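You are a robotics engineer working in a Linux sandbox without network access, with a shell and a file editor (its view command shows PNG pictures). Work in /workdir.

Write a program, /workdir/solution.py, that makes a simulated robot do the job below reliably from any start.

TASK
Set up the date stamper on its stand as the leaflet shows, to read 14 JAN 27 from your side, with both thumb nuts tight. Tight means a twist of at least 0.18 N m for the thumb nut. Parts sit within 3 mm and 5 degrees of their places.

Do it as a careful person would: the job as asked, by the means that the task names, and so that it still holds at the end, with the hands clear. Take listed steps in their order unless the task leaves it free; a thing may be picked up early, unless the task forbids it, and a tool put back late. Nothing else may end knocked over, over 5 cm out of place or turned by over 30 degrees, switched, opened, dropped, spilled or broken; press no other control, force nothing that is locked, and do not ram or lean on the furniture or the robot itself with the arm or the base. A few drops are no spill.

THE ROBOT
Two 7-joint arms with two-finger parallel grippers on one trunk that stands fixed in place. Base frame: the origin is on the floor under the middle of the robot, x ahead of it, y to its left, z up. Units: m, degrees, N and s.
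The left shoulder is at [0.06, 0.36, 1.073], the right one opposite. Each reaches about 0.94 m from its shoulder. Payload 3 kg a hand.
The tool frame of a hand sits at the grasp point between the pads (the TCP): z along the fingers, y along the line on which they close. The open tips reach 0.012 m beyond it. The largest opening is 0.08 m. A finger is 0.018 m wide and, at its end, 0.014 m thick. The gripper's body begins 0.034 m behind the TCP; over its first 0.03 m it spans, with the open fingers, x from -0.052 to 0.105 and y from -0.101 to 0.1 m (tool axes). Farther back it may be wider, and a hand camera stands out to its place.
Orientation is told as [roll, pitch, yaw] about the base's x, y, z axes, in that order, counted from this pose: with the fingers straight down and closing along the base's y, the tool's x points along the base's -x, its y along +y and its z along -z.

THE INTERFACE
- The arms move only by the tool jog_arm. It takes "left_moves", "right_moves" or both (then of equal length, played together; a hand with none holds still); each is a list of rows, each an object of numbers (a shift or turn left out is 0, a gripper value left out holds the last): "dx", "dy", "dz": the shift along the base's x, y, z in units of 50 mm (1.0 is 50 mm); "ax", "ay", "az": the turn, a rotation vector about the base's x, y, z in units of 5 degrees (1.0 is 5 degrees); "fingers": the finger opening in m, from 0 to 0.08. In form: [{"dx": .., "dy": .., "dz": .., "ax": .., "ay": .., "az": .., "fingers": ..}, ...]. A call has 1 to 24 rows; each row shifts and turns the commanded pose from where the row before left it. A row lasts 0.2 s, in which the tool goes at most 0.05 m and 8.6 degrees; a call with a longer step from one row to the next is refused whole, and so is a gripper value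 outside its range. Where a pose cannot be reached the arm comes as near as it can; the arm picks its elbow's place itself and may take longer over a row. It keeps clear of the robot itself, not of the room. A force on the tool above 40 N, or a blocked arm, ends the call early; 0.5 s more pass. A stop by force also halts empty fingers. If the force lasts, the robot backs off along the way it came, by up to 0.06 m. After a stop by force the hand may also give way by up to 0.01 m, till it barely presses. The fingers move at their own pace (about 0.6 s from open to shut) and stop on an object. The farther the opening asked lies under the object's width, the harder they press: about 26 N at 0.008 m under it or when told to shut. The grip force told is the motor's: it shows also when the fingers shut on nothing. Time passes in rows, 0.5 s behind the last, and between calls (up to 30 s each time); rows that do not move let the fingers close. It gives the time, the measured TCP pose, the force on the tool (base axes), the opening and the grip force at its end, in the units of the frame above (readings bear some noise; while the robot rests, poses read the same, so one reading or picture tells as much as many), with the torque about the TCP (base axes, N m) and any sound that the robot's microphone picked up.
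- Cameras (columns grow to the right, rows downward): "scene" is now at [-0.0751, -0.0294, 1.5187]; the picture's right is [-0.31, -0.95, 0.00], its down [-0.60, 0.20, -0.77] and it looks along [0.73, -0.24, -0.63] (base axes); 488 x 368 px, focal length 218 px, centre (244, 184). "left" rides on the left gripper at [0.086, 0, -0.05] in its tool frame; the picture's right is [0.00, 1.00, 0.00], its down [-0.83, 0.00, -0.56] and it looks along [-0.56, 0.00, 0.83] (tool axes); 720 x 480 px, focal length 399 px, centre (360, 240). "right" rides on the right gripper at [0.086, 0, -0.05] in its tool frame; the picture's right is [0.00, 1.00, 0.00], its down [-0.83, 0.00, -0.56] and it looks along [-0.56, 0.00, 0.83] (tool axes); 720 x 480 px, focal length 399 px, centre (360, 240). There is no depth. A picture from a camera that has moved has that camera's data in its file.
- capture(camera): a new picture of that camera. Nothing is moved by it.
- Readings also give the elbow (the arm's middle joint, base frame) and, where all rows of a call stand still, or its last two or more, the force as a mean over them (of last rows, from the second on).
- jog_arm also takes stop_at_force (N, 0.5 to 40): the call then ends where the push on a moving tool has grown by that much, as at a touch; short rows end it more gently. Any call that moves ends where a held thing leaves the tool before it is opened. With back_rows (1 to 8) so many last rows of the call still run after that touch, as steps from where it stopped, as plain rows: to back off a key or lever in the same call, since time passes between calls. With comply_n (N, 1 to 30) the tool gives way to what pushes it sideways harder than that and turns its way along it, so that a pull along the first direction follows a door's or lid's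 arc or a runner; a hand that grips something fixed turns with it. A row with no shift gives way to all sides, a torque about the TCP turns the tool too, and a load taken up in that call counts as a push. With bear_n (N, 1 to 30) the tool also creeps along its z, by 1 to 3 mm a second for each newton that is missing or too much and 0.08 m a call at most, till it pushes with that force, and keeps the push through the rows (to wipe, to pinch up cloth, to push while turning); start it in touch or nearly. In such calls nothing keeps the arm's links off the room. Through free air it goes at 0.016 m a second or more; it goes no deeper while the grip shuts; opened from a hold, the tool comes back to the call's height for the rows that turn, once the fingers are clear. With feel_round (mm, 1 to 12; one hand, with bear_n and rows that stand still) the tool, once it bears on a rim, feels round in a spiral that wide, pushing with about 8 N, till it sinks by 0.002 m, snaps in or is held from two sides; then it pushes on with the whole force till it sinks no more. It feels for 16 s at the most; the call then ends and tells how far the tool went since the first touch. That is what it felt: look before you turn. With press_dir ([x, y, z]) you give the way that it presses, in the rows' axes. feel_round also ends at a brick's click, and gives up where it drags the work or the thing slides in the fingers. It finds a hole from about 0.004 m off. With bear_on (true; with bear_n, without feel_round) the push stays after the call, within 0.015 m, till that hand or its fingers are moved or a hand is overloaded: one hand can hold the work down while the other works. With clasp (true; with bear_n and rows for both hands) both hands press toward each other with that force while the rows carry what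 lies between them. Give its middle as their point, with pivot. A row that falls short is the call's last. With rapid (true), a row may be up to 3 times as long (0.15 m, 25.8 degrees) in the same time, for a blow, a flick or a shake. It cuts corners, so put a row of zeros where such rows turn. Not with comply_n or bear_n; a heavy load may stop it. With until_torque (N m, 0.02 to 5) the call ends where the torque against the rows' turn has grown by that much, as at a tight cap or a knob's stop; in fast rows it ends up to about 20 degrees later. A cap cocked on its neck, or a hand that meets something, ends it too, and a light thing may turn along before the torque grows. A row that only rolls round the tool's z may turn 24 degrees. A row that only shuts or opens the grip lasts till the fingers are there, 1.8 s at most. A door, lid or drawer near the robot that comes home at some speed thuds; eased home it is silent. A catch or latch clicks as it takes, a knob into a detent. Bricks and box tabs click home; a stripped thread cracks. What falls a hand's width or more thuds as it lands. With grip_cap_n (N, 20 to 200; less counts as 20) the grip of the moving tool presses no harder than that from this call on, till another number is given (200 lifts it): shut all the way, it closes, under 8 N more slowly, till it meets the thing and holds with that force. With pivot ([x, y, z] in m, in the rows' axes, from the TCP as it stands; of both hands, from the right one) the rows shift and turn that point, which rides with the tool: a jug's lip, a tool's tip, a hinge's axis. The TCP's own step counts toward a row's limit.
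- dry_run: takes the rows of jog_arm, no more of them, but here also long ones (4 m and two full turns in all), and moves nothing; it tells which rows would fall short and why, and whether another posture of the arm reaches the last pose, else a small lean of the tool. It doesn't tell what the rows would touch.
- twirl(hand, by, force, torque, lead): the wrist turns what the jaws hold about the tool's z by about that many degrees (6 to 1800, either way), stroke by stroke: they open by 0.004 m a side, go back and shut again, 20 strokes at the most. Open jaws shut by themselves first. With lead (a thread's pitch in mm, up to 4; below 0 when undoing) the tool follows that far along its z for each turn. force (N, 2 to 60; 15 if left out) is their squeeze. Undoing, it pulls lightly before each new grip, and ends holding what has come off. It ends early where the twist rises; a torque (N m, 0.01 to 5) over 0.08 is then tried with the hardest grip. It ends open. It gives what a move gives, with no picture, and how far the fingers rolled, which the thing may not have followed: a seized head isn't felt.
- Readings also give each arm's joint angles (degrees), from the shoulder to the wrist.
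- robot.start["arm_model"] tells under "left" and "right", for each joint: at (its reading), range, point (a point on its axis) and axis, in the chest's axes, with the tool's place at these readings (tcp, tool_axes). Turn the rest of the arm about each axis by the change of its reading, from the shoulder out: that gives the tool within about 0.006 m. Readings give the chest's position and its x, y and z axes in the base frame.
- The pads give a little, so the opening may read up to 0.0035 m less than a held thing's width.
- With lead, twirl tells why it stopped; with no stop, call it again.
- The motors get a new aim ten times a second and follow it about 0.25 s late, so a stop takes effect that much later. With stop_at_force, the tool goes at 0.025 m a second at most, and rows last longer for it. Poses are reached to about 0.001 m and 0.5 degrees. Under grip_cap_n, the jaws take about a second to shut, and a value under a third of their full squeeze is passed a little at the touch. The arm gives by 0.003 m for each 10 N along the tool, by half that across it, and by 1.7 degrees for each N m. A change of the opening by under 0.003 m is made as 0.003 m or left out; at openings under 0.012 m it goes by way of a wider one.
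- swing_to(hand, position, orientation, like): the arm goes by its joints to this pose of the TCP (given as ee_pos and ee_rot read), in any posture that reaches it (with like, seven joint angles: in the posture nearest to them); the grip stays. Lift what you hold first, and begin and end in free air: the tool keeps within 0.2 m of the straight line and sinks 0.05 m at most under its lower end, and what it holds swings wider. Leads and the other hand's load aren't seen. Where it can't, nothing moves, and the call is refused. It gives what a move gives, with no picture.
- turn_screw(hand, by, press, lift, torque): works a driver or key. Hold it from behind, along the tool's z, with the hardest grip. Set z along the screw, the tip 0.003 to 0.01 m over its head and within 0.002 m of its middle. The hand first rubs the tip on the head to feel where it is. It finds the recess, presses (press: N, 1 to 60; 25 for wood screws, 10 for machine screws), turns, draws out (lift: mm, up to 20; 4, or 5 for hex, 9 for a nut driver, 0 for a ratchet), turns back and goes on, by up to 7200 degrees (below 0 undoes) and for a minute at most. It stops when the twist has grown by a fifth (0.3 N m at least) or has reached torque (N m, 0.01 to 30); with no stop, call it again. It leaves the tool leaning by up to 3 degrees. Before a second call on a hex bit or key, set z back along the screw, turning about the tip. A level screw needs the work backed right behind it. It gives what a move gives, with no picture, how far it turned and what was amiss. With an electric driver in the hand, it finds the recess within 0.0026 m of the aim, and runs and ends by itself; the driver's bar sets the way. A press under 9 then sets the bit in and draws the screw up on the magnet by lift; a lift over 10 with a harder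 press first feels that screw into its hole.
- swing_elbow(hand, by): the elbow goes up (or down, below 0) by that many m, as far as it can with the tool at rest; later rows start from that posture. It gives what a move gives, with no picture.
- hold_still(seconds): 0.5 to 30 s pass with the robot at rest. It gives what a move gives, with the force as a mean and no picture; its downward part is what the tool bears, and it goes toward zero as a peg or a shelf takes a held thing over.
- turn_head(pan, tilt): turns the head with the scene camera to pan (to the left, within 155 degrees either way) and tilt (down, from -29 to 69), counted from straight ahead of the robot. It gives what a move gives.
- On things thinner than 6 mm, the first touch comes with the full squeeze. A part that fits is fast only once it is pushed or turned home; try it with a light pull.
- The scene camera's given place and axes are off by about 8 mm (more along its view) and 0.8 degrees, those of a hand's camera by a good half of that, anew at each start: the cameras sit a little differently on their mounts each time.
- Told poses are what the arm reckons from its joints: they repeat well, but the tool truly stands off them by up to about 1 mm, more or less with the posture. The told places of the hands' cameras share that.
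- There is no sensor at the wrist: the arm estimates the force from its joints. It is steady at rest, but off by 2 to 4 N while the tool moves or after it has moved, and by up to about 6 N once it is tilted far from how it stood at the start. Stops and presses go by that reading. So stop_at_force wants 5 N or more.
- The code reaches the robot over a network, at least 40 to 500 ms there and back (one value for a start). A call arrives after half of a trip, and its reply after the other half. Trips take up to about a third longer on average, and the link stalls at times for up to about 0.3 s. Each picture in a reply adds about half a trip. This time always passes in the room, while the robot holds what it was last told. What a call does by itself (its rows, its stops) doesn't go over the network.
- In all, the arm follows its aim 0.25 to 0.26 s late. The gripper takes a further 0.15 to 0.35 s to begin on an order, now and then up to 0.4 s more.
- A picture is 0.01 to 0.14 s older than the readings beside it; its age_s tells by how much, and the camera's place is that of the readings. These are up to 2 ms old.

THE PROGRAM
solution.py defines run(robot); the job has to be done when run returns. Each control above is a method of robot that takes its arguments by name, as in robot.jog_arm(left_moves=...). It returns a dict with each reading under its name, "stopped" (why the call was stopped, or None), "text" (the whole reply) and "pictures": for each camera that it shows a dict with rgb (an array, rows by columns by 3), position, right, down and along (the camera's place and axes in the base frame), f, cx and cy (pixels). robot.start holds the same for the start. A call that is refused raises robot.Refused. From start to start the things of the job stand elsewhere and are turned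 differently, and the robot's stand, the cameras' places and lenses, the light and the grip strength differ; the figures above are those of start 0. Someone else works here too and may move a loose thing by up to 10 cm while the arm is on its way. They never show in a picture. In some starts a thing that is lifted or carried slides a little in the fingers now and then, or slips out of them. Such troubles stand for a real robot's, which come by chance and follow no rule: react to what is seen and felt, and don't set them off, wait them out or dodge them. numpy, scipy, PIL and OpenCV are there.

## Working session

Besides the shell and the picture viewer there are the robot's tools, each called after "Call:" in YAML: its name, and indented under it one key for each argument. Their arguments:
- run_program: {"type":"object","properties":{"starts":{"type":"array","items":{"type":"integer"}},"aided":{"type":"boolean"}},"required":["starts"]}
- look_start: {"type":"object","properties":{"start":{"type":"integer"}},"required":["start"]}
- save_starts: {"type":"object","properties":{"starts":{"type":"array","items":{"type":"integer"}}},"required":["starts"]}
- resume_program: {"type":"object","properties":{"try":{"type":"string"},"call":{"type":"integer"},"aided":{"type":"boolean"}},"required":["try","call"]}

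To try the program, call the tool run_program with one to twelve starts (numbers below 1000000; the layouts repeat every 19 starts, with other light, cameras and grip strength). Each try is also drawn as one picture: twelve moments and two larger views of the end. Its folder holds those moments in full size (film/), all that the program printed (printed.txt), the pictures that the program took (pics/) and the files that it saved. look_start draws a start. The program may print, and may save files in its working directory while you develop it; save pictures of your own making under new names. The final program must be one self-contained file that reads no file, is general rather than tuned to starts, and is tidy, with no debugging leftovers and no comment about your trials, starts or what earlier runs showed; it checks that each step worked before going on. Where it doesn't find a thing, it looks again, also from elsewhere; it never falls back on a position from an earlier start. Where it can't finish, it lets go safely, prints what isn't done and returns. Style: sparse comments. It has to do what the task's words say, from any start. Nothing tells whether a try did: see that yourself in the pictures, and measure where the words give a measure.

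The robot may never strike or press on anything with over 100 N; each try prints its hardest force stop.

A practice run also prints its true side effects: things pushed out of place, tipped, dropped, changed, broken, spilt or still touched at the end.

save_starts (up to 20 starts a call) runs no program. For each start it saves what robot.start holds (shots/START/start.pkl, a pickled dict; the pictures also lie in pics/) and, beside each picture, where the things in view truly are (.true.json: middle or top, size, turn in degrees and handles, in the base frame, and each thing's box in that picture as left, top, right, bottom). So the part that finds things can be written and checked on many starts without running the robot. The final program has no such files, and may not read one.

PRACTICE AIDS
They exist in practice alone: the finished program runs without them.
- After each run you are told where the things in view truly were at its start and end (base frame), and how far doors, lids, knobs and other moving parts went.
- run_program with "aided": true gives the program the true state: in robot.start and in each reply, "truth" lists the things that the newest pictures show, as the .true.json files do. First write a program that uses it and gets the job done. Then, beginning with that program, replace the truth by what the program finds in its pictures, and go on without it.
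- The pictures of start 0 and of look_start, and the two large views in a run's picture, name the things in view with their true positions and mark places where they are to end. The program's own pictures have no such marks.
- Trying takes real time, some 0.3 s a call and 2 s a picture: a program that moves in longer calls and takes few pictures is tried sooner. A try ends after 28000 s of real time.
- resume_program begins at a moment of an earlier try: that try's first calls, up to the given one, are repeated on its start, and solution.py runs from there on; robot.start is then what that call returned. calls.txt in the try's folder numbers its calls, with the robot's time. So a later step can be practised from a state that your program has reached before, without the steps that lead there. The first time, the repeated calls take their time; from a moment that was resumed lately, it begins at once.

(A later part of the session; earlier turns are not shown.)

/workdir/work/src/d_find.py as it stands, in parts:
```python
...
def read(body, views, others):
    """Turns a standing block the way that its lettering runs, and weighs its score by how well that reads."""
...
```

View /workdir/work/v0.png

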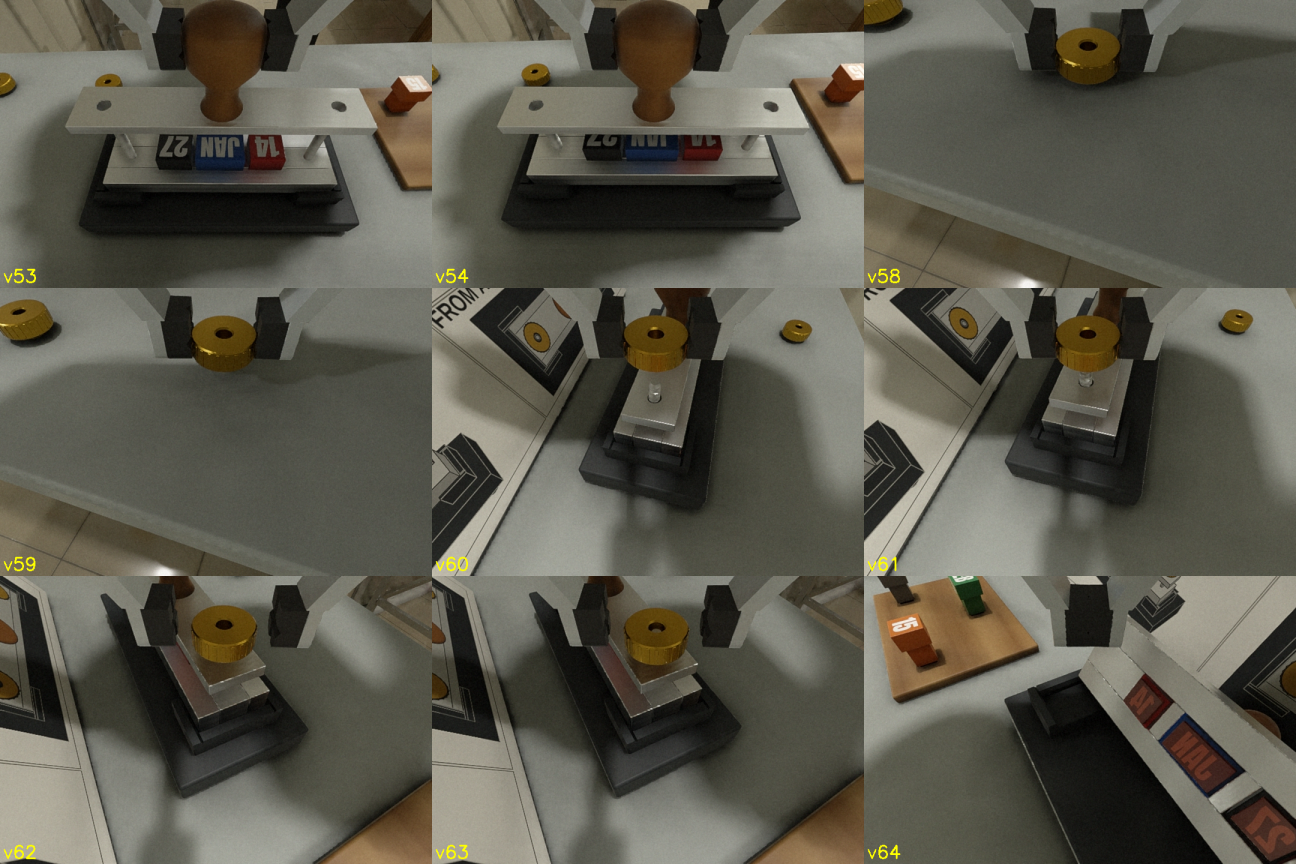

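```bash
cd /workdir && cat > solution.py <<'E'
import numpy as np
def brief(r):
    keep=[l for l in r['text'].split('\n') if not l.startswith(('left_','chest','right_elbow','head','right_joint','right_force'))]
    print(' | '.join(keep)[:1100], '| stopped:',r.get('stopped'), '| keys', [k for k in r if not k.startswith(('left','right','chest'))], flush=True)
def run(robot):
    brief(robot.start)
    for k in range(4):
        r=robot.twirl(hand='right',by=360,force=15,lead=1.0)
        brief(r); robot.capture(camera='right')
E
```

```text
(no output)
```

Call:
resume_program:
  try: "011_start0"
  call: 180
  aided: true

```text
start 0: the program ran to its end; ended at 386 s after 8 calls; force stops 0; side effects: none; picture: runs/012_start0/film.png
truly, at the start (base frame, m): stamp stand middle [0.744, -0.331, 0.747], turned -93.0 degrees; type frame middle [0.605, -0.297, 0.752], turned -98.0 degrees; month block middle [0.589, -0.167, 0.745], turned 14.0 degrees; day block middle [0.79, -0.163, 0.745], turned 52.0 degrees; year block middle [0.633, 0.037, 0.745], turned 150.0 degrees; stamp handle middle [0.751, -0.576, 0.757], turned -56.0 degrees; thumb nut middle [0.619, -0.559, 0.736], turned 52.0 degrees; thumb nut middle [0.626, -0.442, 0.736], turned -9.0 degrees; year block middle [0.672, -0.04, 0.753], turned -90.0 degrees; month block middle [0.727, -0.095, 0.753], turned -90.0 degrees; day block middle [0.672, -0.15, 0.753], turned -90.0 degrees; type board middle [0.7, -0.095, 0.734], turned -90.0 degrees; timer knob middle [0.74, 0.12, 0.738], turned -55.0 degrees; pressing arm middle [0.625, 0.196, 0.751], turned -90.0 degrees; hinge pin middle [0.749, 0.21, 0.755], turned -90.0 degrees; pin rest middle [0.749, 0.21, 0.743], turned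 -90.0 degrees
truly, at the end (base frame, m): stamp stand middle [0.744, -0.331, 0.747], turned -93.0 degrees; type frame middle [0.744, -0.332, 0.782], turned -93.0 degrees; month block middle [0.744, -0.332, 0.771], turned -93.0 degrees; day block middle [0.745, -0.302, 0.771], turned -93.0 degrees; year block middle [0.742, -0.361, 0.771], turned -94.0 degrees; stamp handle middle [0.744, -0.332, 0.814], turned 87.0 degrees; thumb nut middle [0.747, -0.272, 0.801], turned -34.0 degrees; thumb nut middle [0.626, -0.442, 0.736], turned -9.0 degrees; day block middle [0.672, -0.15, 0.753], turned -90.0 degrees; leaflet middle [0.924, -0.28, 0.863], turned -91.0 degrees; month block middle [0.727, -0.095, 0.753], turned -90.0 degrees; type board middle [0.7, -0.095, 0.734], turned -90.0 degrees; year block middle [0.672, -0.04, 0.753], turned -90.0 degrees; heating strip middle [0.62, 0.455, 0.748], turned -90.0 degrees; strip rest middle [0.62, 0.455, 0.738], turned -90.0 degrees; timer knob middle [0.74, 0.12, 0.738], turned -55.0 degrees
clock: 273.8 | right_ee_pos: [0.7473, -0.272, 0.8156] | right_ee_rot: [0.0, 1.5, -78.2] | right_wrist_torque: [-0.11, 0.12, -0.12] | right_grip_width: 0.0251 | right_finger_force: 26.1 | right joints allow a turn about the tool's z of: [60.0, -320.0] | stopped in row 4 (right hand): the force on the tool changed by as much as was asked; the commanded pose now lies on the row's line, as far along as the tool got | stopped: stopped in row 4 (right hand): the force on the tool changed by as much as was asked; the commanded pose now lies on the row's line, as far along as the tool got | keys ['stopped', 'text', 'clock', 'head pan, tilt', 'stopped in row 4 (right hand)', 'truth', 'pictures', 'arm_model']
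clock: 301.1 | right_ee_pos: [0.7464, -0.2727, 0.8152] | right_ee_rot: [0.3, 1.8, -78.8] | right_mean force: [1.67, 0.46, -0.03] | right_wrist_torque: [0.0, 0.2, -0.09] | right_grip_width: 0.0388 | right_finger_force: 0.1 | fingers rolled: 360.0 | strokes: 3 | stopped: None | keys ['stopped', 'text', 'clock', 'head pan, tilt', 'fingers rolled', 'strokes', 'truth', 'pictures']
clock: 329.4 | right_ee_pos: [0.7473, -0.273, 0.815] | right_ee_rot: [0.4, 1.6, -79.1] | right_mean force: [2.4, 0.89, -1.78] | right_wrist_torque: [0.06, 0.23, -0.05] | right_grip_width: 0.0388 | right_finger_force: 0.0 | fingers rolled: 360.0 | strokes: 3 | stopped: None | keys ['stopped', 'text', 'clock', 'head pan, tilt', 'fingers rolled', 'strokes', 'truth', 'pictures']
clock: 357.6 | right_ee_pos: [0.7469, -0.2738, 0.8158] | right_ee_rot: [0.4, 1.6, -79.2] | right_mean force: [0.61, 1.84, 0.38] | right_wrist_torque: [-0.05, 0.14, -0.18] | right_grip_width: 0.0385 | right_finger_force: 0.1 | fingers rolled: 360.0 | strokes: 3 | stopped: None | keys ['stopped', 'text', 'clock', 'head pan, tilt', 'fingers rolled', 'strokes', 'truth', 'pictures']
clock: 385.9 | right_ee_pos: [0.7471, -0.2725, 0.8153] | right_ee_rot: [0.7, 1.5, -79.6] | right_mean force: [2.76, 0.49, -0.76] | right_wrist_torque: [-0.01, 0.12, -0.14] | right_grip_width: 0.0385 | right_finger_force: 0.0 | fingers rolled: 360.0 | strokes: 3 | stopped: None | keys ['stopped', 'text', 'clock', 'head pan, tilt', 'fingers rolled', 'strokes', 'truth', 'pictures']
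```

```bash
cd /workdir && tail -3 runs/012_start0/calls.txt; cat > solution.py <<'E'
import numpy as np
def brief(r):
    keep=[l for l in r['text'].split('\n') if not l.startswith(('left_','chest','right_elbow','head','right_joint','right_force'))]
    print(' | '.join(keep).replace('right_','')[:900], flush=True)
def nut(robot):
    t=robot.capture(camera='right')['truth']
    print('   truth',[(q['name'],q.get('centre'),q.get('yaw'),q.get('tilt')) for q in t if q['name'] in('thumb nut','type frame','stamp stand') and abs(q['centre'][0]-.745)<.05])
    return t
def run(robot):
    print([q for q in nut(robot) if 'nut' in q['name']][:1])
    for k in range(5):
        r=robot.twirl(hand='right',by=720,force=15,lead=1.0)
        brief(r); nut(robot)
        if r['fingers rolled']<700: break
E
```

```text
186 357.8 s capture
187 385.9 s twirl
188 386.1 s capture
```

Call:
resume_program:
  try: "012_start0"
  call: 188
  aided: true

```text
start 0: the program ran to its end; ended at 497 s after 5 calls; force stops 0; side effects: ds nut is still touched; picture: runs/013_start0/film.png
truly, at the start (base frame, m): stamp stand middle [0.744, -0.331, 0.747], turned -93.0 degrees; type frame middle [0.605, -0.297, 0.752], turned -98.0 degrees; month block middle [0.589, -0.167, 0.745], turned 14.0 degrees; day block middle [0.79, -0.163, 0.745], turned 52.0 degrees; year block middle [0.633, 0.037, 0.745], turned 150.0 degrees; stamp handle middle [0.751, -0.576, 0.757], turned -56.0 degrees; thumb nut middle [0.619, -0.559, 0.736], turned 52.0 degrees; thumb nut middle [0.626, -0.442, 0.736], turned -9.0 degrees; year block middle [0.672, -0.04, 0.753], turned -90.0 degrees; month block middle [0.727, -0.095, 0.753], turned -90.0 degrees; day block middle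 [0.672, -0.15, 0.753], turned -90.0 degrees; type board middle [0.7, -0.095, 0.734], turned -90.0 degrees; timer knob middle [0.74, 0.12, 0.738], turned -55.0 degrees; pressing arm middle [0.625, 0.196, 0.751], turned -90.0 degrees; hinge pin middle [0.749, 0.21, 0.755], turned -90.0 degrees; pin rest middle [0.749, 0.21, 0.743], turned -90.0 degrees
truly, at the end (base frame, m): stamp stand middle [0.744, -0.331, 0.747], turned -93.0 degrees; type frame middle [0.779, -0.336, 0.777], turned -52.0 degrees; month block middle [0.779, -0.335, 0.768], turned -52.0 degrees; day block middle [0.761, -0.313, 0.769], turned -52.0 degrees; year block middle [0.797, -0.359, 0.764], turned -52.0 degrees; stamp handle middle [0.779, -0.336, 0.814], turned 128.0 degrees; thumb nut middle [0.743, -0.29, 0.798], turned 152.0 degrees; day block middle [0.672, -0.15, 0.753], turned -90.0 degrees; leaflet middle [0.93, -0.279, 0.863], turned -90.0 degrees; month block middle [0.727, -0.095, 0.753], turned -90.0 degrees; type board middle [0.7, -0.095, 0.734], turned -90.0 degrees; year block middle [0.672, -0.04, 0.753], turned -90.0 degrees; heating strip middle [0.62, 0.455, 0.748], turned -90.0 degrees; strip rest middle [0.62, 0.455, 0.738], turned -90.0 degrees; timer knob middle [0.74, 0.12, 0.738], turned -55.0 degrees; insulating bar middle [0.615, 0.665, 0.736], turned -90.0 degrees
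   truth [('stamp stand', [0.744, -0.331, 0.747], -93.0, 0), ('type frame', [0.744, -0.332, 0.782], -93.0, 0), ('thumb nut', [0.747, -0.272, 0.801], -34.0, 0)]
[{'name': 'thumb nut', 'centre': [0.747, -0.272, 0.801], 'size': [0.026, 0.026, 0.013], 'yaw': -34.0, 'tilt': 0, 'foot_top_z': [0.795, 0.808]}]
clock: 436.4 | ee_pos: [0.7475, -0.2729, 0.8142] | ee_rot: [1.4, 1.6, -80.1] | mean force: [-0.99, 1.24, -1.0] | wrist_torque: [-0.16, -0.1, -0.16] | grip_width: 0.0385 | finger_force: 0.0 | fingers rolled: 720.0 | strokes: 5
   truth [('stamp stand', [0.744, -0.331, 0.747], -93.0, 0), ('type frame', [0.744, -0.331, 0.782], -93.0, 0), ('thumb nut', [0.747, -0.271, 0.799], -34.0, 0)]
clock: 497.0 | ee_pos: [0.7441, -0.273, 0.8176] | ee_rot: [-0.8, -2.0, 57.9] | mean force: [2.84, 0.85, 0.07] | wrist_torque: [0.01, 0.11, -0.03] | grip_width: 0.0 | finger_force: 17.2 | fingers rolled: 580.0 | strokes: 4 | stopped: the grip shut on nothing
   truth [('stamp stand', [0.744, -0.331, 0.747], -93.0, 0), ('type frame', [0.779, -0.336, 0.777], -52.0, 5), ('thumb nut', [0.743, -0.29, 0.798], 152.0, 5)]
```

View /workdir/runs/013_start0/film.png

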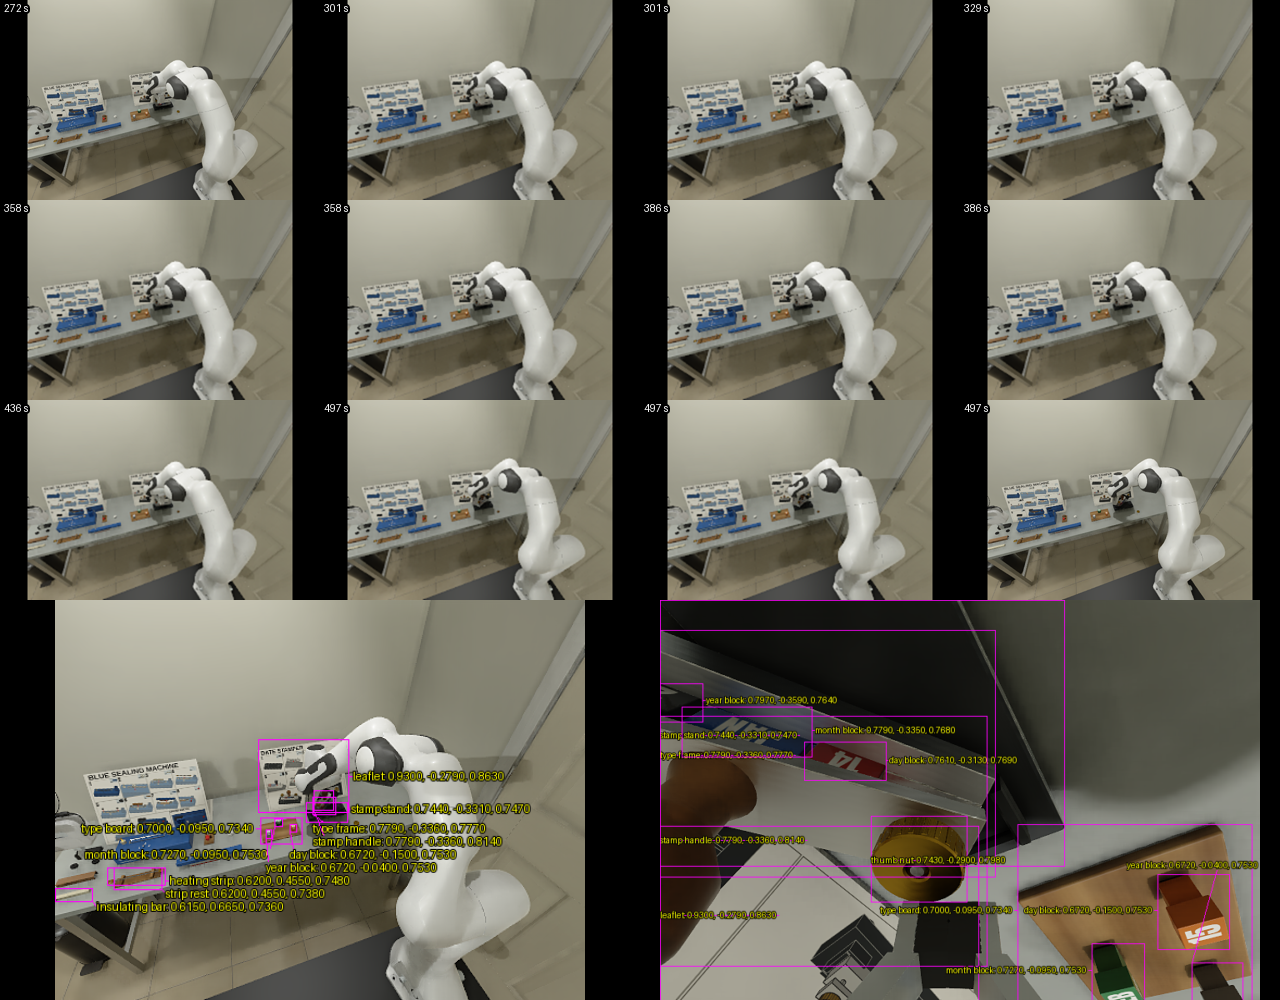

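```bash
cd /workdir && tail -7 runs/013_start0/calls.txt; ls runs/013_start0/film runs/013_start0/pics | tail -30
```

```text
187 385.9 s twirl
188 386.1 s capture
189 386.4 s capture
190 436.4 s twirl
191 436.6 s capture
192 497.0 s twirl
193 497.2 s capture
runs/013_start0/film:
00_272s.png
01_301s.png
02_301s.png
03_329s.png
04_358s.png
05_358s.png
06_386s.png
07_386s.png
08_436s.png
09_497s.png
10_497s.png
11_497s.png

runs/013_start0/pics:
225_right.json
225_right.png
226_right.json
226_right.png
229_right.json
229_right.png
232_right.json
232_right.png
```

```bash
cd /workdir && cat > solution.py <<'E'
import numpy as np
np.set_printoptions(precision=2,suppress=True)
def brief(r,tag=''):
    print(tag,np.array(r['right_ee_pos'])*1000,r['right_ee_rot'],'F',r['right_force'],'T',r['right_wrist_torque'],'w',r['right_grip_width'],r['right_finger_force'],(r['stopped'] or '')[:100],flush=True)
def nut(robot):
    t=robot.capture(camera='right')['truth']
    print('   truth',[(q['name'],q.get('centre'),q.get('yaw'),q.get('tilt')) for q in t if q['name'] in('thumb nut','type frame') and abs(q['centre'][0]-.745)<.05])
    return [q for q in t if q['name']=='type frame'][0]
def run(robot):
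    J=lambda rows,**k: robot.jog_arm(right_moves=rows,**k)
    Z=[{'dx':0.0}]*2
    r=robot.start
    p=np.array(r['right_ee_pos']) if 'right_ee_pos' in r else np.array([0.7475, -0.2729, 0.8142])
    d=(np.array([0.7471,-0.2719,0.811])-p)/0.05
    brief(J([dict(dx=d[0],dy=d[1],dz=d[2],ax=-1.4/5*0,fingers=0.04)]+Z))
    for stroke in range(6):
        brief(J([{'az':4.0}]*6+Z),'back')
        r=J([{'fingers':0.0}]+Z); brief(r,'shut'); t0=r['right_wrist_torque'][2]
        for k in range(8):
            r=J([{'az':-1.0}]*3+Z,bear_n=12,bear_on=True); brief(r,f' {k}')
            if abs(r['right_wrist_torque'][2]-t0)>0.4: 
                nut(robot); print(r['text'][-600:]); return
        f=nut(robot)
        if abs(f['yaw']+93)>4 or f['tilt']>2: return
        brief(J([{'fingers':0.04}]+Z),'open')
E
```

```text
(no output)
```

Call:
resume_program:
  try: "013_start0"
  call: 190
  aided: true

```text
start 0: the program ran to its end; ended at 476 s after 24 calls; force stops 1, the hardest at 49 N; side effects: ds frame is still touched; picture: runs/014_start0/film.png
truly, at the start (base frame, m): stamp stand middle [0.744, -0.331, 0.747], turned -93.0 degrees; type frame middle [0.605, -0.297, 0.752], turned -98.0 degrees; month block middle [0.589, -0.167, 0.745], turned 14.0 degrees; day block middle [0.79, -0.163, 0.745], turned 52.0 degrees; year block middle [0.633, 0.037, 0.745], turned 150.0 degrees; stamp handle middle [0.751, -0.576, 0.757], turned -56.0 degrees; thumb nut middle [0.619, -0.559, 0.736], turned 52.0 degrees; thumb nut middle [0.626, -0.442, 0.736], turned -9.0 degrees; year block middle [0.672, -0.04, 0.753], turned -90.0 degrees; month block middle [0.727, -0.095, 0.753], turned -90.0 degrees; day block middle [0.672, -0.15, 0.753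], turned -90.0 degrees; type board middle [0.7, -0.095, 0.734], turned -90.0 degrees; timer knob middle [0.74, 0.12, 0.738], turned -55.0 degrees; pressing arm middle [0.625, 0.196, 0.751], turned -90.0 degrees; hinge pin middle [0.749, 0.21, 0.755], turned -90.0 degrees; pin rest middle [0.749, 0.21, 0.743], turned -90.0 degrees
truly, at the end (base frame, m): stamp stand middle [0.744, -0.331, 0.747], turned -93.0 degrees; type frame middle [0.766, -0.332, 0.781], turned -91.0 degrees; month block middle [0.758, -0.332, 0.78], turned -88.0 degrees; day block middle [0.757, -0.303, 0.78], turned -90.0 degrees; stamp handle middle [0.811, -0.322, 0.766], turned 106.0 degrees; thumb nut middle [0.784, -0.272, 0.781], turned -94.0 degrees; thumb nut middle [0.626, -0.442, 0.736], turned -9.0 degrees; day block middle [0.672, -0.15, 0.753], turned -90.0 degrees; leaflet middle [0.924, -0.28, 0.863], turned -91.0 degrees; month block middle [0.727, -0.095, 0.753], turned -90.0 degrees; type board middle [0.7, -0.095, 0.734], turned -90.0 degrees; year block middle [0.672, -0.04, 0.753], turned -90.0 degrees; heating strip middle [0.62, 0.455, 0.748], turned -90.0 degrees; strip rest middle [0.62, 0.455, 0.738], turned -90.0 degrees; timer knob middle [0.74, 0.12, 0.738], turned -55.0 degrees; insulating bar middle [0.615, 0.665, 0.736], turned -90.0 degrees
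 747.8 -272.   811.1] [1.4, 1.6, -80.1] F [0.4, -0.2, -1.0] T [0.05, 0.04, -0.15] w 0.0385 0.1 
back [ 747.3 -271.5  811. ] [1.3, 1.6, 40.2] F [1.6, 0.5, -0.8] T [0.05, 0.2, -0.11] w 0.0385 0.0 
shut [ 747.3 -271.5  811.1] [1.3, 1.6, 40.2] F [1.0, 0.9, 0.0] T [0.0, 0.12, -0.13] w 0.0246 26.2 
 0 [ 747.9 -271.7  810.9] [1.2, 1.2, 25.0] F [-1.4, 1.8, 12.0] T [-0.1, 0.3, -0.11] w 0.0246 26.1 
 1 [ 748.1 -271.9  810.5] [1.4, 1.1, 10.1] F [-3.3, -1.4, 14.3] T [0.11, 0.24, -0.03] w 0.0246 26.1 
 2 [ 748.1 -272.1  810.3] [1.4, 1.2, -5.1] F [-3.9, 0.6, 13.0] T [-0.16, 0.1, -0.11] w 0.0246 25.8 
 3 [ 748.  -272.3  810.2] [1.5, 1.4, -19.8] F [-1.7, 0.6, 10.7] T [-0.12, 0.19, -0.09] w 0.0246 26.2 
 4 [ 747.9 -272.8  810.2] [1.4, 1.5, -34.9] F [-2.1, 0.0, 12.0] T [-0.07, 0.22, -0.03] w 0.0246 25.8 
 5 [ 747.7 -273.   810. ] [1.3, 1.5, -49.9] F [-4.8, -2.0, 12.9] T [0.01, 0.01, -0.11] w 0.0246 26.3 
 6 [ 747.4 -273.1  809.9] [1.6, 1.3, -65.1] F [-2.7, -0.7, 11.4] T [0.04, 0.14, 0.09] w 0.0246 26.4 
 7 [ 747.  -272.7  809.5] [1.4, 1.4, -80.1] F [-6.7, -0.7, 12.9] T [-0.08, 0.25, -0.05] w 0.0246 26.1 
   truth [('type frame', [0.744, -0.331, 0.782], -93.0, 0), ('thumb nut', [0.747, -0.271, 0.799], -154.0, 0)]
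open [ 747.  -271.9  802.8] [1.5, 1.6, -80.1] F [0.7, 1.1, 2.2] T [0.03, 0.12, -0.15] w 0.0398 0.0 
back [ 748.6 -272.   812.2] [0.7, 1.7, 39.7] F [0.5, 0.5, 1.8] T [0.03, 0.02, -0.02] w 0.0398 0.2 stopped in row 8 (right hand): the force on the tool passed its limit at 49 N (the readings are from
shut [ 749.3 -273.4  812.4] [0.7, 1.6, 39.5] F [0.1, 0.0, 2.1] T [-0.21, -0.12, -0.1] w 0.0 20.5 
 0 [ 749.9 -271.8  812. ] [0.6, 0.9, 24.6] F [1.8, 0.1, 13.2] T [0.04, 0.06, 0.02] w 0.0 20.4 
 1 [ 750.5 -270.4  812.1] [0.8, 0.8, 9.7] F [3.7, 3.4, 11.0] T [-0.09, -0.04, -0.08] w 0.0 20.5 
 2 [ 752.  -269.6  812. ] [0.7, 0.6, -5.2] F [5.7, 4.9, 12.8] T [-0.18, -0.25, -0.03] w 0.0 20.1 
 3 [ 751.7 -269.4  812.5] [1.0, 0.6, -20.2] F [4.5, 5.7, 11.2] T [-0.23, -0.14, -0.03] w 0.0 21.0 
 4 [ 751.7 -269.9  812.4] [1.2, 0.8, -35.3] F [5.6, 3.3, 11.6] T [0.06, -0.01, -0.04] w 0.0 20.2 
 5 [ 751.7 -270.   812.3] [1.3, 1.3, -50.3] F [3.2, 2.0, 12.2] T [0.2, -0.14, 0.07] w 0.0 19.8 
 6 [ 751.4 -270.1  812.3] [1.5, 1.2, -65.1] F [6.0, 3.9, 11.6] T [-0.04, -0.06, 0.0] w 0.0 20.6 
 7 [ 751.8 -270.4  812.2] [1.3, 1.4, -80.5] F [4.3, 0.9, 14.4] T [-0.1, -0.07, -0.06] w 0.0 20.5 
   truth [('type frame', [0.766, -0.332, 0.781], -91.0, 88), ('thumb nut', [0.784, -0.272, 0.781], -94.0, 88)]
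```

```bash
cd /workdir && cut -c1-170 runs/014_start0/printed.txt
```

```text
 [ 747.8 -272.   811.1] [1.4, 1.6, -80.1] F [0.4, -0.2, -1.0] T [0.05, 0.04, -0.15] w 0.0385 0.1 
back [ 747.3 -271.5  811. ] [1.3, 1.6, 40.2] F [1.6, 0.5, -0.8] T [0.05, 0.2, -0.11] w 0.0385 0.0 
shut [ 747.3 -271.5  811.1] [1.3, 1.6, 40.2] F [1.0, 0.9, 0.0] T [0.0, 0.12, -0.13] w 0.0246 26.2 
 0 [ 747.9 -271.7  810.9] [1.2, 1.2, 25.0] F [-1.4, 1.8, 12.0] T [-0.1, 0.3, -0.11] w 0.0246 26.1 
 1 [ 748.1 -271.9  810.5] [1.4, 1.1, 10.1] F [-3.3, -1.4, 14.3] T [0.11, 0.24, -0.03] w 0.0246 26.1 
 2 [ 748.1 -272.1  810.3] [1.4, 1.2, -5.1] F [-3.9, 0.6, 13.0] T [-0.16, 0.1, -0.11] w 0.0246 25.8 
 3 [ 748.  -272.3  810.2] [1.5, 1.4, -19.8] F [-1.7, 0.6, 10.7] T [-0.12, 0.19, -0.09] w 0.0246 26.2 
 4 [ 747.9 -272.8  810.2] [1.4, 1.5, -34.9] F [-2.1, 0.0, 12.0] T [-0.07, 0.22, -0.03] w 0.0246 25.8 
 5 [ 747.7 -273.   810. ] [1.3, 1.5, -49.9] F [-4.8, -2.0, 12.9] T [0.01, 0.01, -0.11] w 0.0246 26.3 
 6 [ 747.4 -273.1  809.9] [1.6, 1.3, -65.1] F [-2.7, -0.7, 11.4] T [0.04, 0.14, 0.09] w 0.0246 26.4 
 7 [ 747.  -272.7  809.5] [1.4, 1.4, -80.1] F [-6.7, -0.7, 12.9] T [-0.08, 0.25, -0.05] w 0.0246 26.1 
   truth [('type frame', [0.744, -0.331, 0.782], -93.0, 0), ('thumb nut', [0.747, -0.271, 0.799], -154.0, 0)]
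open [ 747.  -271.9  802.8] [1.5, 1.6, -80.1] F [0.7, 1.1, 2.2] T [0.03, 0.12, -0.15] w 0.0398 0.0 
back [ 748.6 -272.   812.2] [0.7, 1.7, 39.7] F [0.5, 0.5, 1.8] T [0.03, 0.02, -0.02] w 0.0398 0.2 stopped in row 8 (right hand): the force on the tool passed its limit at
shut [ 749.3 -273.4  812.4] [0.7, 1.6, 39.5] F [0.1, 0.0, 2.1] T [-0.21, -0.12, -0.1] w 0.0 20.5 
 0 [ 749.9 -271.8  812. ] [0.6, 0.9, 24.6] F [1.8, 0.1, 13.2] T [0.04, 0.06, 0.02] w 0.0 20.4 
 1 [ 750.5 -270.4  812.1] [0.8, 0.8, 9.7] F [3.7, 3.4, 11.0] T [-0.09, -0.04, -0.08] w 0.0 20.5 
 2 [ 752.  -269.6  812. ] [0.7, 0.6, -5.2] F [5.7, 4.9, 12.8] T [-0.18, -0.25, -0.03] w 0.0 20.1 
 3 [ 751.7 -269.4  812.5] [1.0, 0.6, -20.2] F [4.5, 5.7, 11.2] T [-0.23, -0.14, -0.03] w 0.0 21.0 
 4 [ 751.7 -269.9  812.4] [1.2, 0.8, -35.3] F [5.6, 3.3, 11.6] T [0.06, -0.01, -0.04] w 0.0 20.2 
 5 [ 751.7 -270.   812.3] [1.3, 1.3, -50.3] F [3.2, 2.0, 12.2] T [0.2, -0.14, 0.07] w 0.0 19.8 
 6 [ 751.4 -270.1  812.3] [1.5, 1.2, -65.1] F [6.0, 3.9, 11.6] T [-0.04, -0.06, 0.0] w 0.0 20.6 
 7 [ 751.8 -270.4  812.2] [1.3, 1.4, -80.5] F [4.3, 0.9, 14.4] T [-0.1, -0.07, -0.06] w 0.0 20.5 
   truth [('type frame', [0.766, -0.332, 0.781], -91.0, 88), ('thumb nut', [0.784, -0.272, 0.781], -94.0, 88)]
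```

```bash
cd /workdir && cat > solution.py <<'E'
import numpy as np
np.set_printoptions(precision=2,suppress=True)
def brief(r,tag=''):
    print(tag,np.array(r['right_ee_pos'])*1000,r['right_ee_rot'],'F',r['right_force'],'T',r['right_wrist_torque'],'w',r['right_grip_width'],(r['stopped'] or '')[:100],flush=True)
def nut(robot):
    t=robot.capture(camera='right')['truth']
    print('   truth',[(q.get('centre'),q.get('yaw'),q.get('tilt')) for q in t if q['name'] in('thumb nut','type frame','stamp stand') and abs(q['centre'][0]-.745)<.05])
    return [q for q in t if q['name']=='type frame'][0]
def run(robot):
    J=lambda rows,**k: robot.jog_arm(right_moves=rows,**k)
    Z=[{'dx':0.0}]*2
    p=np.array(robot.start['right_ee_pos'])
    d=(np.array([0.7471,-0.2716,0.8112])-p)/0.05
    brief(J([dict(dx=d[0],dy=d[1],dz=d[2],ax=-1.2/5,ay=-1.3/5,fingers=0.04)]+[{'az':-2.5}]*4+Z))
    for stroke in range(9):
        brief(J([{'az':4.5}]*4+Z),'back')
        J([{'fingers':0.0}]+Z)
        r=J([{'dz':-0.05}]*2+Z); brief(r,'press'); ts=[]
        for k in range(9):
            r=J([{'az':-1.0}]*2+Z); ts.append(r['right_wrist_torque'][2])
            if ts[-1]>0.15: brief(r,f' {k}'); f=nut(robot)
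            if sum(t>0.15 for t in ts)>4 or ts[-1]>0.8:  break
        brief(r,str(ts))
        f=nut(robot)
        if abs(f['yaw']+93)>4 or f['tilt']>2 or k<8: return
        J([{'dz':0.05}]*2+Z)
        J([{'fingers':0.04}]+Z)
E
```

```text
(no output)
```

Call:
resume_program:
  try: "013_start0"
  call: 190
  aided: true

```text
start 0: the program ran to its end; ended at 642 s after 136 calls; force stops 0; side effects: none; picture: runs/015_start0/film.png
truly, at the start (base frame, m): stamp stand middle [0.744, -0.331, 0.747], turned -93.0 degrees; type frame middle [0.605, -0.297, 0.752], turned -98.0 degrees; month block middle [0.589, -0.167, 0.745], turned 14.0 degrees; day block middle [0.79, -0.163, 0.745], turned 52.0 degrees; year block middle [0.633, 0.037, 0.745], turned 150.0 degrees; stamp handle middle [0.751, -0.576, 0.757], turned -56.0 degrees; thumb nut middle [0.619, -0.559, 0.736], turned 52.0 degrees; thumb nut middle [0.626, -0.442, 0.736], turned -9.0 degrees; year block middle [0.672, -0.04, 0.753], turned -90.0 degrees; month block middle [0.727, -0.095, 0.753], turned -90.0 degrees; day block middle [0.672, -0.15, 0.753], turned -90.0 degrees; type board middle [0.7, -0.095, 0.734], turned -90.0 degrees; timer knob middle [0.74, 0.12, 0.738], turned -55.0 degrees; pressing arm middle [0.625, 0.196, 0.751], turned -90.0 degrees; hinge pin middle [0.749, 0.21, 0.755], turned -90.0 degrees; pin rest middle [0.749, 0.21, 0.743], turned -90.0 degrees
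truly, at the end (base frame, m): stamp stand middle [0.744, -0.331, 0.747], turned -93.0 degrees; type frame middle [0.744, -0.331, 0.782], turned -93.0 degrees; day block middle [0.746, -0.302, 0.771], turned -93.0 degrees; stamp handle middle [0.744, -0.326, 0.82], turned 87.0 degrees; thumb nut middle [0.747, -0.271, 0.797], turned -115.0 degrees; day block middle [0.672, -0.15, 0.753], turned -90.0 degrees; leaflet middle [0.924, -0.28, 0.863], turned -91.0 degrees; month block middle [0.727, -0.095, 0.753], turned -90.0 degrees; type board middle [0.7, -0.095, 0.734], turned -90.0 degrees; year block middle [0.672, -0.04, 0.753], turned -90.0 degrees; heating strip middle [0.62, 0.455, 0.748], turned -90.0 degrees; strip rest middle [0.62, 0.455, 0.738], turned -90.0 degrees; timer knob middle [0.74, 0.12, 0.738], turned -55.0 degrees; insulating bar middle [0.615, 0.665, 0.736], turned -90.0 degrees; pressing arm middle [0.625, 0.196, 0.751], turned -90.0 degrees; sealing machine body middle [0.76, 0.41, 0.781], turned -90.0 degrees
[0.01, 0.11, 0.01] w 0.0245 
   truth [([0.744, -0.331, 0.747], -93.0, 0), ([0.744, -0.331, 0.782], -93.0, 0), ([0.747, -0.271, 0.798], -26.0, 0)]
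back [ 747.3 -271.9  811.5] [2.6, -0.1, -40.1] F [0.3, -0.1, -2.3] T [0.22, 0.0, -0.22] w 0.0405 
press [ 747.1 -272.2  811.4] [2.2, 0.4, -40.2] F [-5.5, -4.4, 9.4] T [0.17, 0.11, -0.21] w 0.0244 
[-0.15, -0.1, -0.17, -0.18, -0.14, -0.02, -0.12, -0.19, -0.2] [ 746.6 -271.8  811.1] [2.3, 0.2, -129.7] F [-6.1, -2.2, 9.7] T [0.19, 0.35, -0.2] w 0.0244 
   truth [([0.744, -0.331, 0.747], -93.0, 0), ([0.744, -0.331, 0.782], -93.0, 0), ([0.747, -0.271, 0.798], -115.0, 0)]
back [ 747.1 -271.7  811.2] [2.8, 0.3, -40.0] F [0.9, 0.0, -0.2] T [0.14, -0.1, -0.14] w 0.0405 
press [ 746.8 -272.   811. ] [2.7, 0.2, -40.1] F [-4.4, -2.8, 9.1] T [0.01, 0.14, -0.12] w 0.0245 
[-0.12, -0.02, -0.01, -0.2, -0.08, -0.18, -0.11, -0.14, -0.08] [ 746.7 -271.4  810.8] [2.7, 0.3, -129.9] F [-4.4, -1.7, 8.8] T [0.05, 0.36, -0.08] w 0.0245 
   truth [([0.744, -0.331, 0.747], -93.0, 0), ([0.744, -0.331, 0.782], -93.0, 0), ([0.747, -0.271, 0.798], 155.0, 0)]
back [ 746.7 -271.5  811.3] [2.5, 0.0, -39.9] F [2.0, 1.1, -2.1] T [-0.05, 0.16, -0.16] w 0.0405 
press [ 746.5 -271.7  811.1] [2.4, -0.1, -40.0] F [-2.7, 0.3, 7.2] T [-0.16, 0.31, -0.12] w 0.0244 
[-0.14, -0.08, -0.13, -0.17, -0.07, -0.03, -0.17, -0.09, -0.16] [ 747.1 -271.2  810.6] [2.4, 0.2, -129.9] F [-1.4, -0.4, 7.4] T [-0.07, 0.21, -0.16] w 0.0244 
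   truth [([0.744, -0.331, 0.747], -93.0, 0), ([0.744, -0.331, 0.782], -93.0, 0), ([0.747, -0.271, 0.798], 65.0, 0)]
back [ 747.3 -271.5  811.4] [2.5, 0.1, -40.0] F [0.7, 0.3, 0.8] T [0.04, -0.07, -0.16] w 0.0405 
press [ 746.8 -272.1  811.3] [2.4, 0.1, -40.1] F [-3.2, -2.5, 8.7] T [0.0, 0.29, -0.2] w 0.0244 
[-0.14, -0.07, -0.1, 0.03, -0.09, -0.02, -0.16, -0.07, -0.21] [ 746.9 -271.4  810.9] [2.6, 0.2, -130.0] F [-3.8, -1.1, 9.3] T [0.02, 0.2, -0.21] w 0.0244 
   truth [([0.744, -0.331, 0.747], -93.0, 0), ([0.744, -0.331, 0.782], -93.0, 0), ([0.747, -0.271, 0.797], -25.0, 0)]
back [ 747.4 -271.4  811.2] [2.5, 0.2, -39.9] F [1.0, 0.1, -1.2] T [0.04, 0.02, -0.04] w 0.0405 
press [ 747.  -272.   811.1] [2.4, 0.2, -40.0] F [-5.8, -2.0, 9.5] T [-0.11, 0.1, -0.05] w 0.0244 
[0.02, 0.02, -0.11, -0.15, -0.01, -0.05, -0.08, -0.04, -0.1] [ 747.  -271.6  810.5] [2.5, 0.5, -130.1] F [-4.2, -0.9, 9.3] T [-0.06, 0.07, -0.1] w 0.0244 
   truth [([0.744, -0.331, 0.747], -93.0, 0), ([0.744, -0.331, 0.782], -93.0, 0), ([0.747, -0.271, 0.797], -115.0, 0)]
```

```bash
cd /workdir && cut -c1-200 runs/015_start0/printed.txt | head -14
```

```text
 [ 747.1 -271.2  811. ] [2.7, 0.1, -130.2] F [0.6, 1.9, -2.1] T [-0.14, -0.01, -0.09] w 0.0385 
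back [ 747.4 -271.3  811.1] [2.5, 0.0, -39.9] F [1.4, 1.5, -0.7] T [-0.08, 0.01, -0.18] w 0.0385 
press [ 747.2 -272.3  810.9] [2.5, 0.0, -40.0] F [-4.8, -3.0, 7.5] T [0.01, 0.14, -0.18] w 0.0249 
[-0.03, -0.12, -0.07, -0.02, -0.02, -0.2, -0.23, -0.04, -0.15] [ 746.8 -271.8  810.6] [2.6, 0.4, -130.0] F [-4.7, -1.9, 10.4] T [0.02, 0.2, -0.15] w 0.0249 
   truth [([0.744, -0.331, 0.747], -93.0, 0), ([0.744, -0.331, 0.782], -93.0, 0), ([0.747, -0.271, 0.799], -123.0, 0)]
back [ 747.4 -272.   811.1] [2.6, 0.0, -40.0] F [2.1, 0.3, 0.5] T [0.04, 0.19, -0.11] w 0.0399 
press [ 747.1 -272.3  810.9] [2.6, 0.0, -40.1] F [-5.2, -3.0, 9.8] T [-0.01, 0.22, -0.11] w 0.0249 
[0.07, -0.13, -0.03, -0.03, -0.05, -0.06, -0.12, -0.06, -0.05] [ 746.8 -271.4  810.7] [2.6, 0.5, -129.9] F [-5.3, -0.9, 8.3] T [0.14, 0.13, -0.05] w 0.0248 
   truth [([0.744, -0.331, 0.747], -93.0, 0), ([0.744, -0.331, 0.782], -93.0, 0), ([0.747, -0.271, 0.799], 149.0, 0)]
back [ 747.4 -271.2  811.4] [2.4, 0.0, -40.2] F [1.1, 0.7, 0.0] T [-0.02, 0.14, -0.07] w 0.0398 
press [ 747.1 -272.2  811.1] [2.4, 0.0, -40.3] F [-4.2, -1.7, 8.6] T [-0.13, 0.33, -0.04] w 0.0246 
[0.02, -0.05, -0.2, -0.16, 0.0, -0.12, -0.09, -0.14, -0.09] [ 746.7 -271.9  810.4] [2.6, 0.2, -129.9] F [-4.4, -1.7, 8.4] T [0.16, 0.38, -0.09] w 0.0245 
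   truth [([0.744, -0.331, 0.747], -93.0, 0), ([0.744, -0.331, 0.782], -93.0, 0), ([0.747, -0.271, 0.799], 63.0, 0)]
back [ 747.3 -272.1  811.1] [2.5, 0.1, -40.0] F [1.3, -0.4, -0.1] T [0.1, 0.07, -0.15] w 0.0395 
```

```bash
cd /workdir && tail -1 runs/015_start0/calls.txt; python3 - <<'E'
s=open('solution.py').read()
a=s.index("    p=np.array(robot.start"); b=s.index("    for stroke")
s=s[:a]+s[b:]
s=s.replace("for stroke in range(9)","for stroke in range(7)")
open('solution.py','w').write(s)
E
```

```text
326 641.5 s jog_arm
```

Call:
resume_program:
  try: "015_start0"
  call: 326
  aided: true

```text
start 0: the program ran to its end; ended at 803 s after 111 calls; force stops 0; side effects: none; picture: runs/016_start0/film.png
truly, at the start (base frame, m): stamp stand middle [0.744, -0.331, 0.747], turned -93.0 degrees; type frame middle [0.605, -0.297, 0.752], turned -98.0 degrees; month block middle [0.589, -0.167, 0.745], turned 14.0 degrees; day block middle [0.79, -0.163, 0.745], turned 52.0 degrees; year block middle [0.633, 0.037, 0.745], turned 150.0 degrees; stamp handle middle [0.751, -0.576, 0.757], turned -56.0 degrees; thumb nut middle [0.619, -0.559, 0.736], turned 52.0 degrees; thumb nut middle [0.626, -0.442, 0.736], turned -9.0 degrees; year block middle [0.672, -0.04, 0.753], turned -90.0 degrees; month block middle [0.727, -0.095, 0.753], turned -90.0 degrees; day block middle [0.672, -0.15, 0.753], turned -90.0 degrees; type board middle [0.7, -0.095, 0.734], turned -90.0 degrees; timer knob middle [0.74, 0.12, 0.738], turned -55.0 degrees; pressing arm middle [0.625, 0.196, 0.751], turned -90.0 degrees; hinge pin middle [0.749, 0.21, 0.755], turned -90.0 degrees; pin rest middle [0.749, 0.21, 0.743], turned -90.0 degrees
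truly, at the end (base frame, m): stamp stand middle [0.744, -0.331, 0.747], turned -93.0 degrees; type frame middle [0.744, -0.331, 0.782], turned -93.0 degrees; day block middle [0.745, -0.302, 0.771], turned -93.0 degrees; stamp handle middle [0.744, -0.323, 0.824], turned 87.0 degrees; thumb nut middle [0.747, -0.271, 0.796], turned 102.0 degrees; day block middle [0.672, -0.15, 0.753], turned -90.0 degrees; leaflet middle [0.924, -0.28, 0.863], turned -91.0 degrees; month block middle [0.727, -0.095, 0.753], turned -90.0 degrees; type board middle [0.7, -0.095, 0.734], turned -90.0 degrees; year block middle [0.672, -0.04, 0.753], turned -90.0 degrees; heating strip middle [0.62, 0.455, 0.748], turned -90.0 degrees; strip rest middle [0.62, 0.455, 0.738], turned -90.0 degrees; timer knob middle [0.74, 0.12, 0.738], turned -55.0 degrees; insulating bar middle [0.615, 0.665, 0.736], turned -90.0 degrees; pressing arm middle [0.625, 0.196, 0.751], turned -90.0 degrees; sealing machine body middle [0.76, 0.41, 0.781], turned -90.0 degrees
, -0.271, 0.796], -114.0, 0)]
back [ 747.2 -271.7  811.6] [2.6, 0.5, -40.0] F [1.9, 0.0, 0.2] T [0.0, 0.12, -0.11] w 0.0405 
press [ 746.8 -272.   811.6] [2.5, 0.4, -40.1] F [-3.1, -2.2, 8.5] T [0.02, 0.28, -0.09] w 0.0244 
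[-0.12, -0.03, -0.02, -0.06, -0.06, -0.12, -0.02, -0.02, -0.12] [ 747.2 -271.3  811.2] [2.6, 0.3, -129.8] F [-2.2, -1.8, 8.3] T [0.1, 0.45, -0.12] w 0.0244 
   truth [([0.744, -0.331, 0.747], -93.0, 0), ([0.744, -0.331, 0.782], -93.0, 0), ([0.747, -0.271, 0.796], 156.0, 0)]
back [ 747.5 -271.6  811.8] [2.6, 0.0, -40.1] F [2.6, 0.5, 0.9] T [-0.11, 0.26, -0.09] w 0.0403 
press [ 747.  -272.2  811.5] [2.5, 0.0, -40.2] F [-3.9, -3.5, 9.3] T [-0.03, 0.23, -0.01] w 0.0244 
 5 [ 746.6 -271.4  810.7] [2.8, 0.1, -99.6] F [-3.4, -0.7, 7.9] T [0.0, 0.07, 0.23] w 0.0246 
   truth [([0.744, -0.331, 0.747], -93.0, 0), ([0.744, -0.331, 0.782], -93.0, 0), ([0.747, -0.271, 0.796], 101.0, 0)]
 8 [ 747.4 -271.   808.9] [2.3, 0.2, -129.4] F [-0.9, -0.6, 4.2] T [0.15, 0.07, 0.17] w 0.0246 
   truth [([0.744, -0.331, 0.747], -93.0, 0), ([0.744, -0.331, 0.782], -93.0, 0), ([0.747, -0.271, 0.796], 101.0, 0)]
[-0.06, -0.03, -0.09, -0.02, -0.18, 0.23, -0.06, -0.08, 0.17] [ 747.4 -271.   808.9] [2.3, 0.2, -129.4] F [-0.9, -0.6, 4.2] T [0.15, 0.07, 0.17] w 0.0246 
   truth [([0.744, -0.331, 0.747], -93.0, 0), ([0.744, -0.331, 0.782], -93.0, 0), ([0.747, -0.271, 0.796], 101.0, 0)]
back [ 747.4 -271.1  811.2] [2.8, 0.1, -40.1] F [1.6, 1.4, -1.2] T [-0.12, 0.23, -0.14] w 0.0396 
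press [ 746.6 -271.5  811.3] [2.8, -0.1, -40.2] F [-4.2, -0.4, 8.9] T [-0.16, 0.19, -0.12] w 0.0246 
 2 [ 747.3 -272.7  808.9] [2.5, -0.1, -69.4] F [-4.7, -2.5, 3.9] T [-0.06, 0.06, 0.25] w 0.0246 
   truth [([0.744, -0.331, 0.747], -93.0, 0), ([0.744, -0.331, 0.782], -93.0, 0), ([0.747, -0.271, 0.796], 101.0, 0)]
 5 [ 746.8 -271.7  808.8] [2.5, 0.1, -99.6] F [0.1, -3.2, 5.0] T [0.06, 0.42, 0.16] w 0.0246 
   truth [([0.744, -0.331, 0.747], -93.0, 0), ([0.744, -0.331, 0.782], -93.0, 0), ([0.747, -0.271, 0.796], 101.0, 0)]
 8 [ 747.3 -271.4  808.8] [2.3, 0.3, -129.3] F [1.5, 0.2, 6.1] T [-0.01, 0.32, 0.19] w 0.0246 
   truth [([0.744, -0.331, 0.747], -93.0, 0), ([0.744, -0.331, 0.782], -93.0, 0), ([0.747, -0.271, 0.796], 101.0, 0)]
[0.13, 0.05, 0.25, -0.03, 0.0, 0.16, 0.06, -0.13, 0.19] [ 747.3 -271.4  808.8] [2.3, 0.3, -129.3] F [1.5, 0.2, 6.1] T [-0.01, 0.32, 0.19] w 0.0246 
   truth [([0.744, -0.331, 0.747], -93.0, 0), ([0.744, -0.331, 0.782], -93.0, 0), ([0.747, -0.271, 0.796], 101.0, 0)]
```

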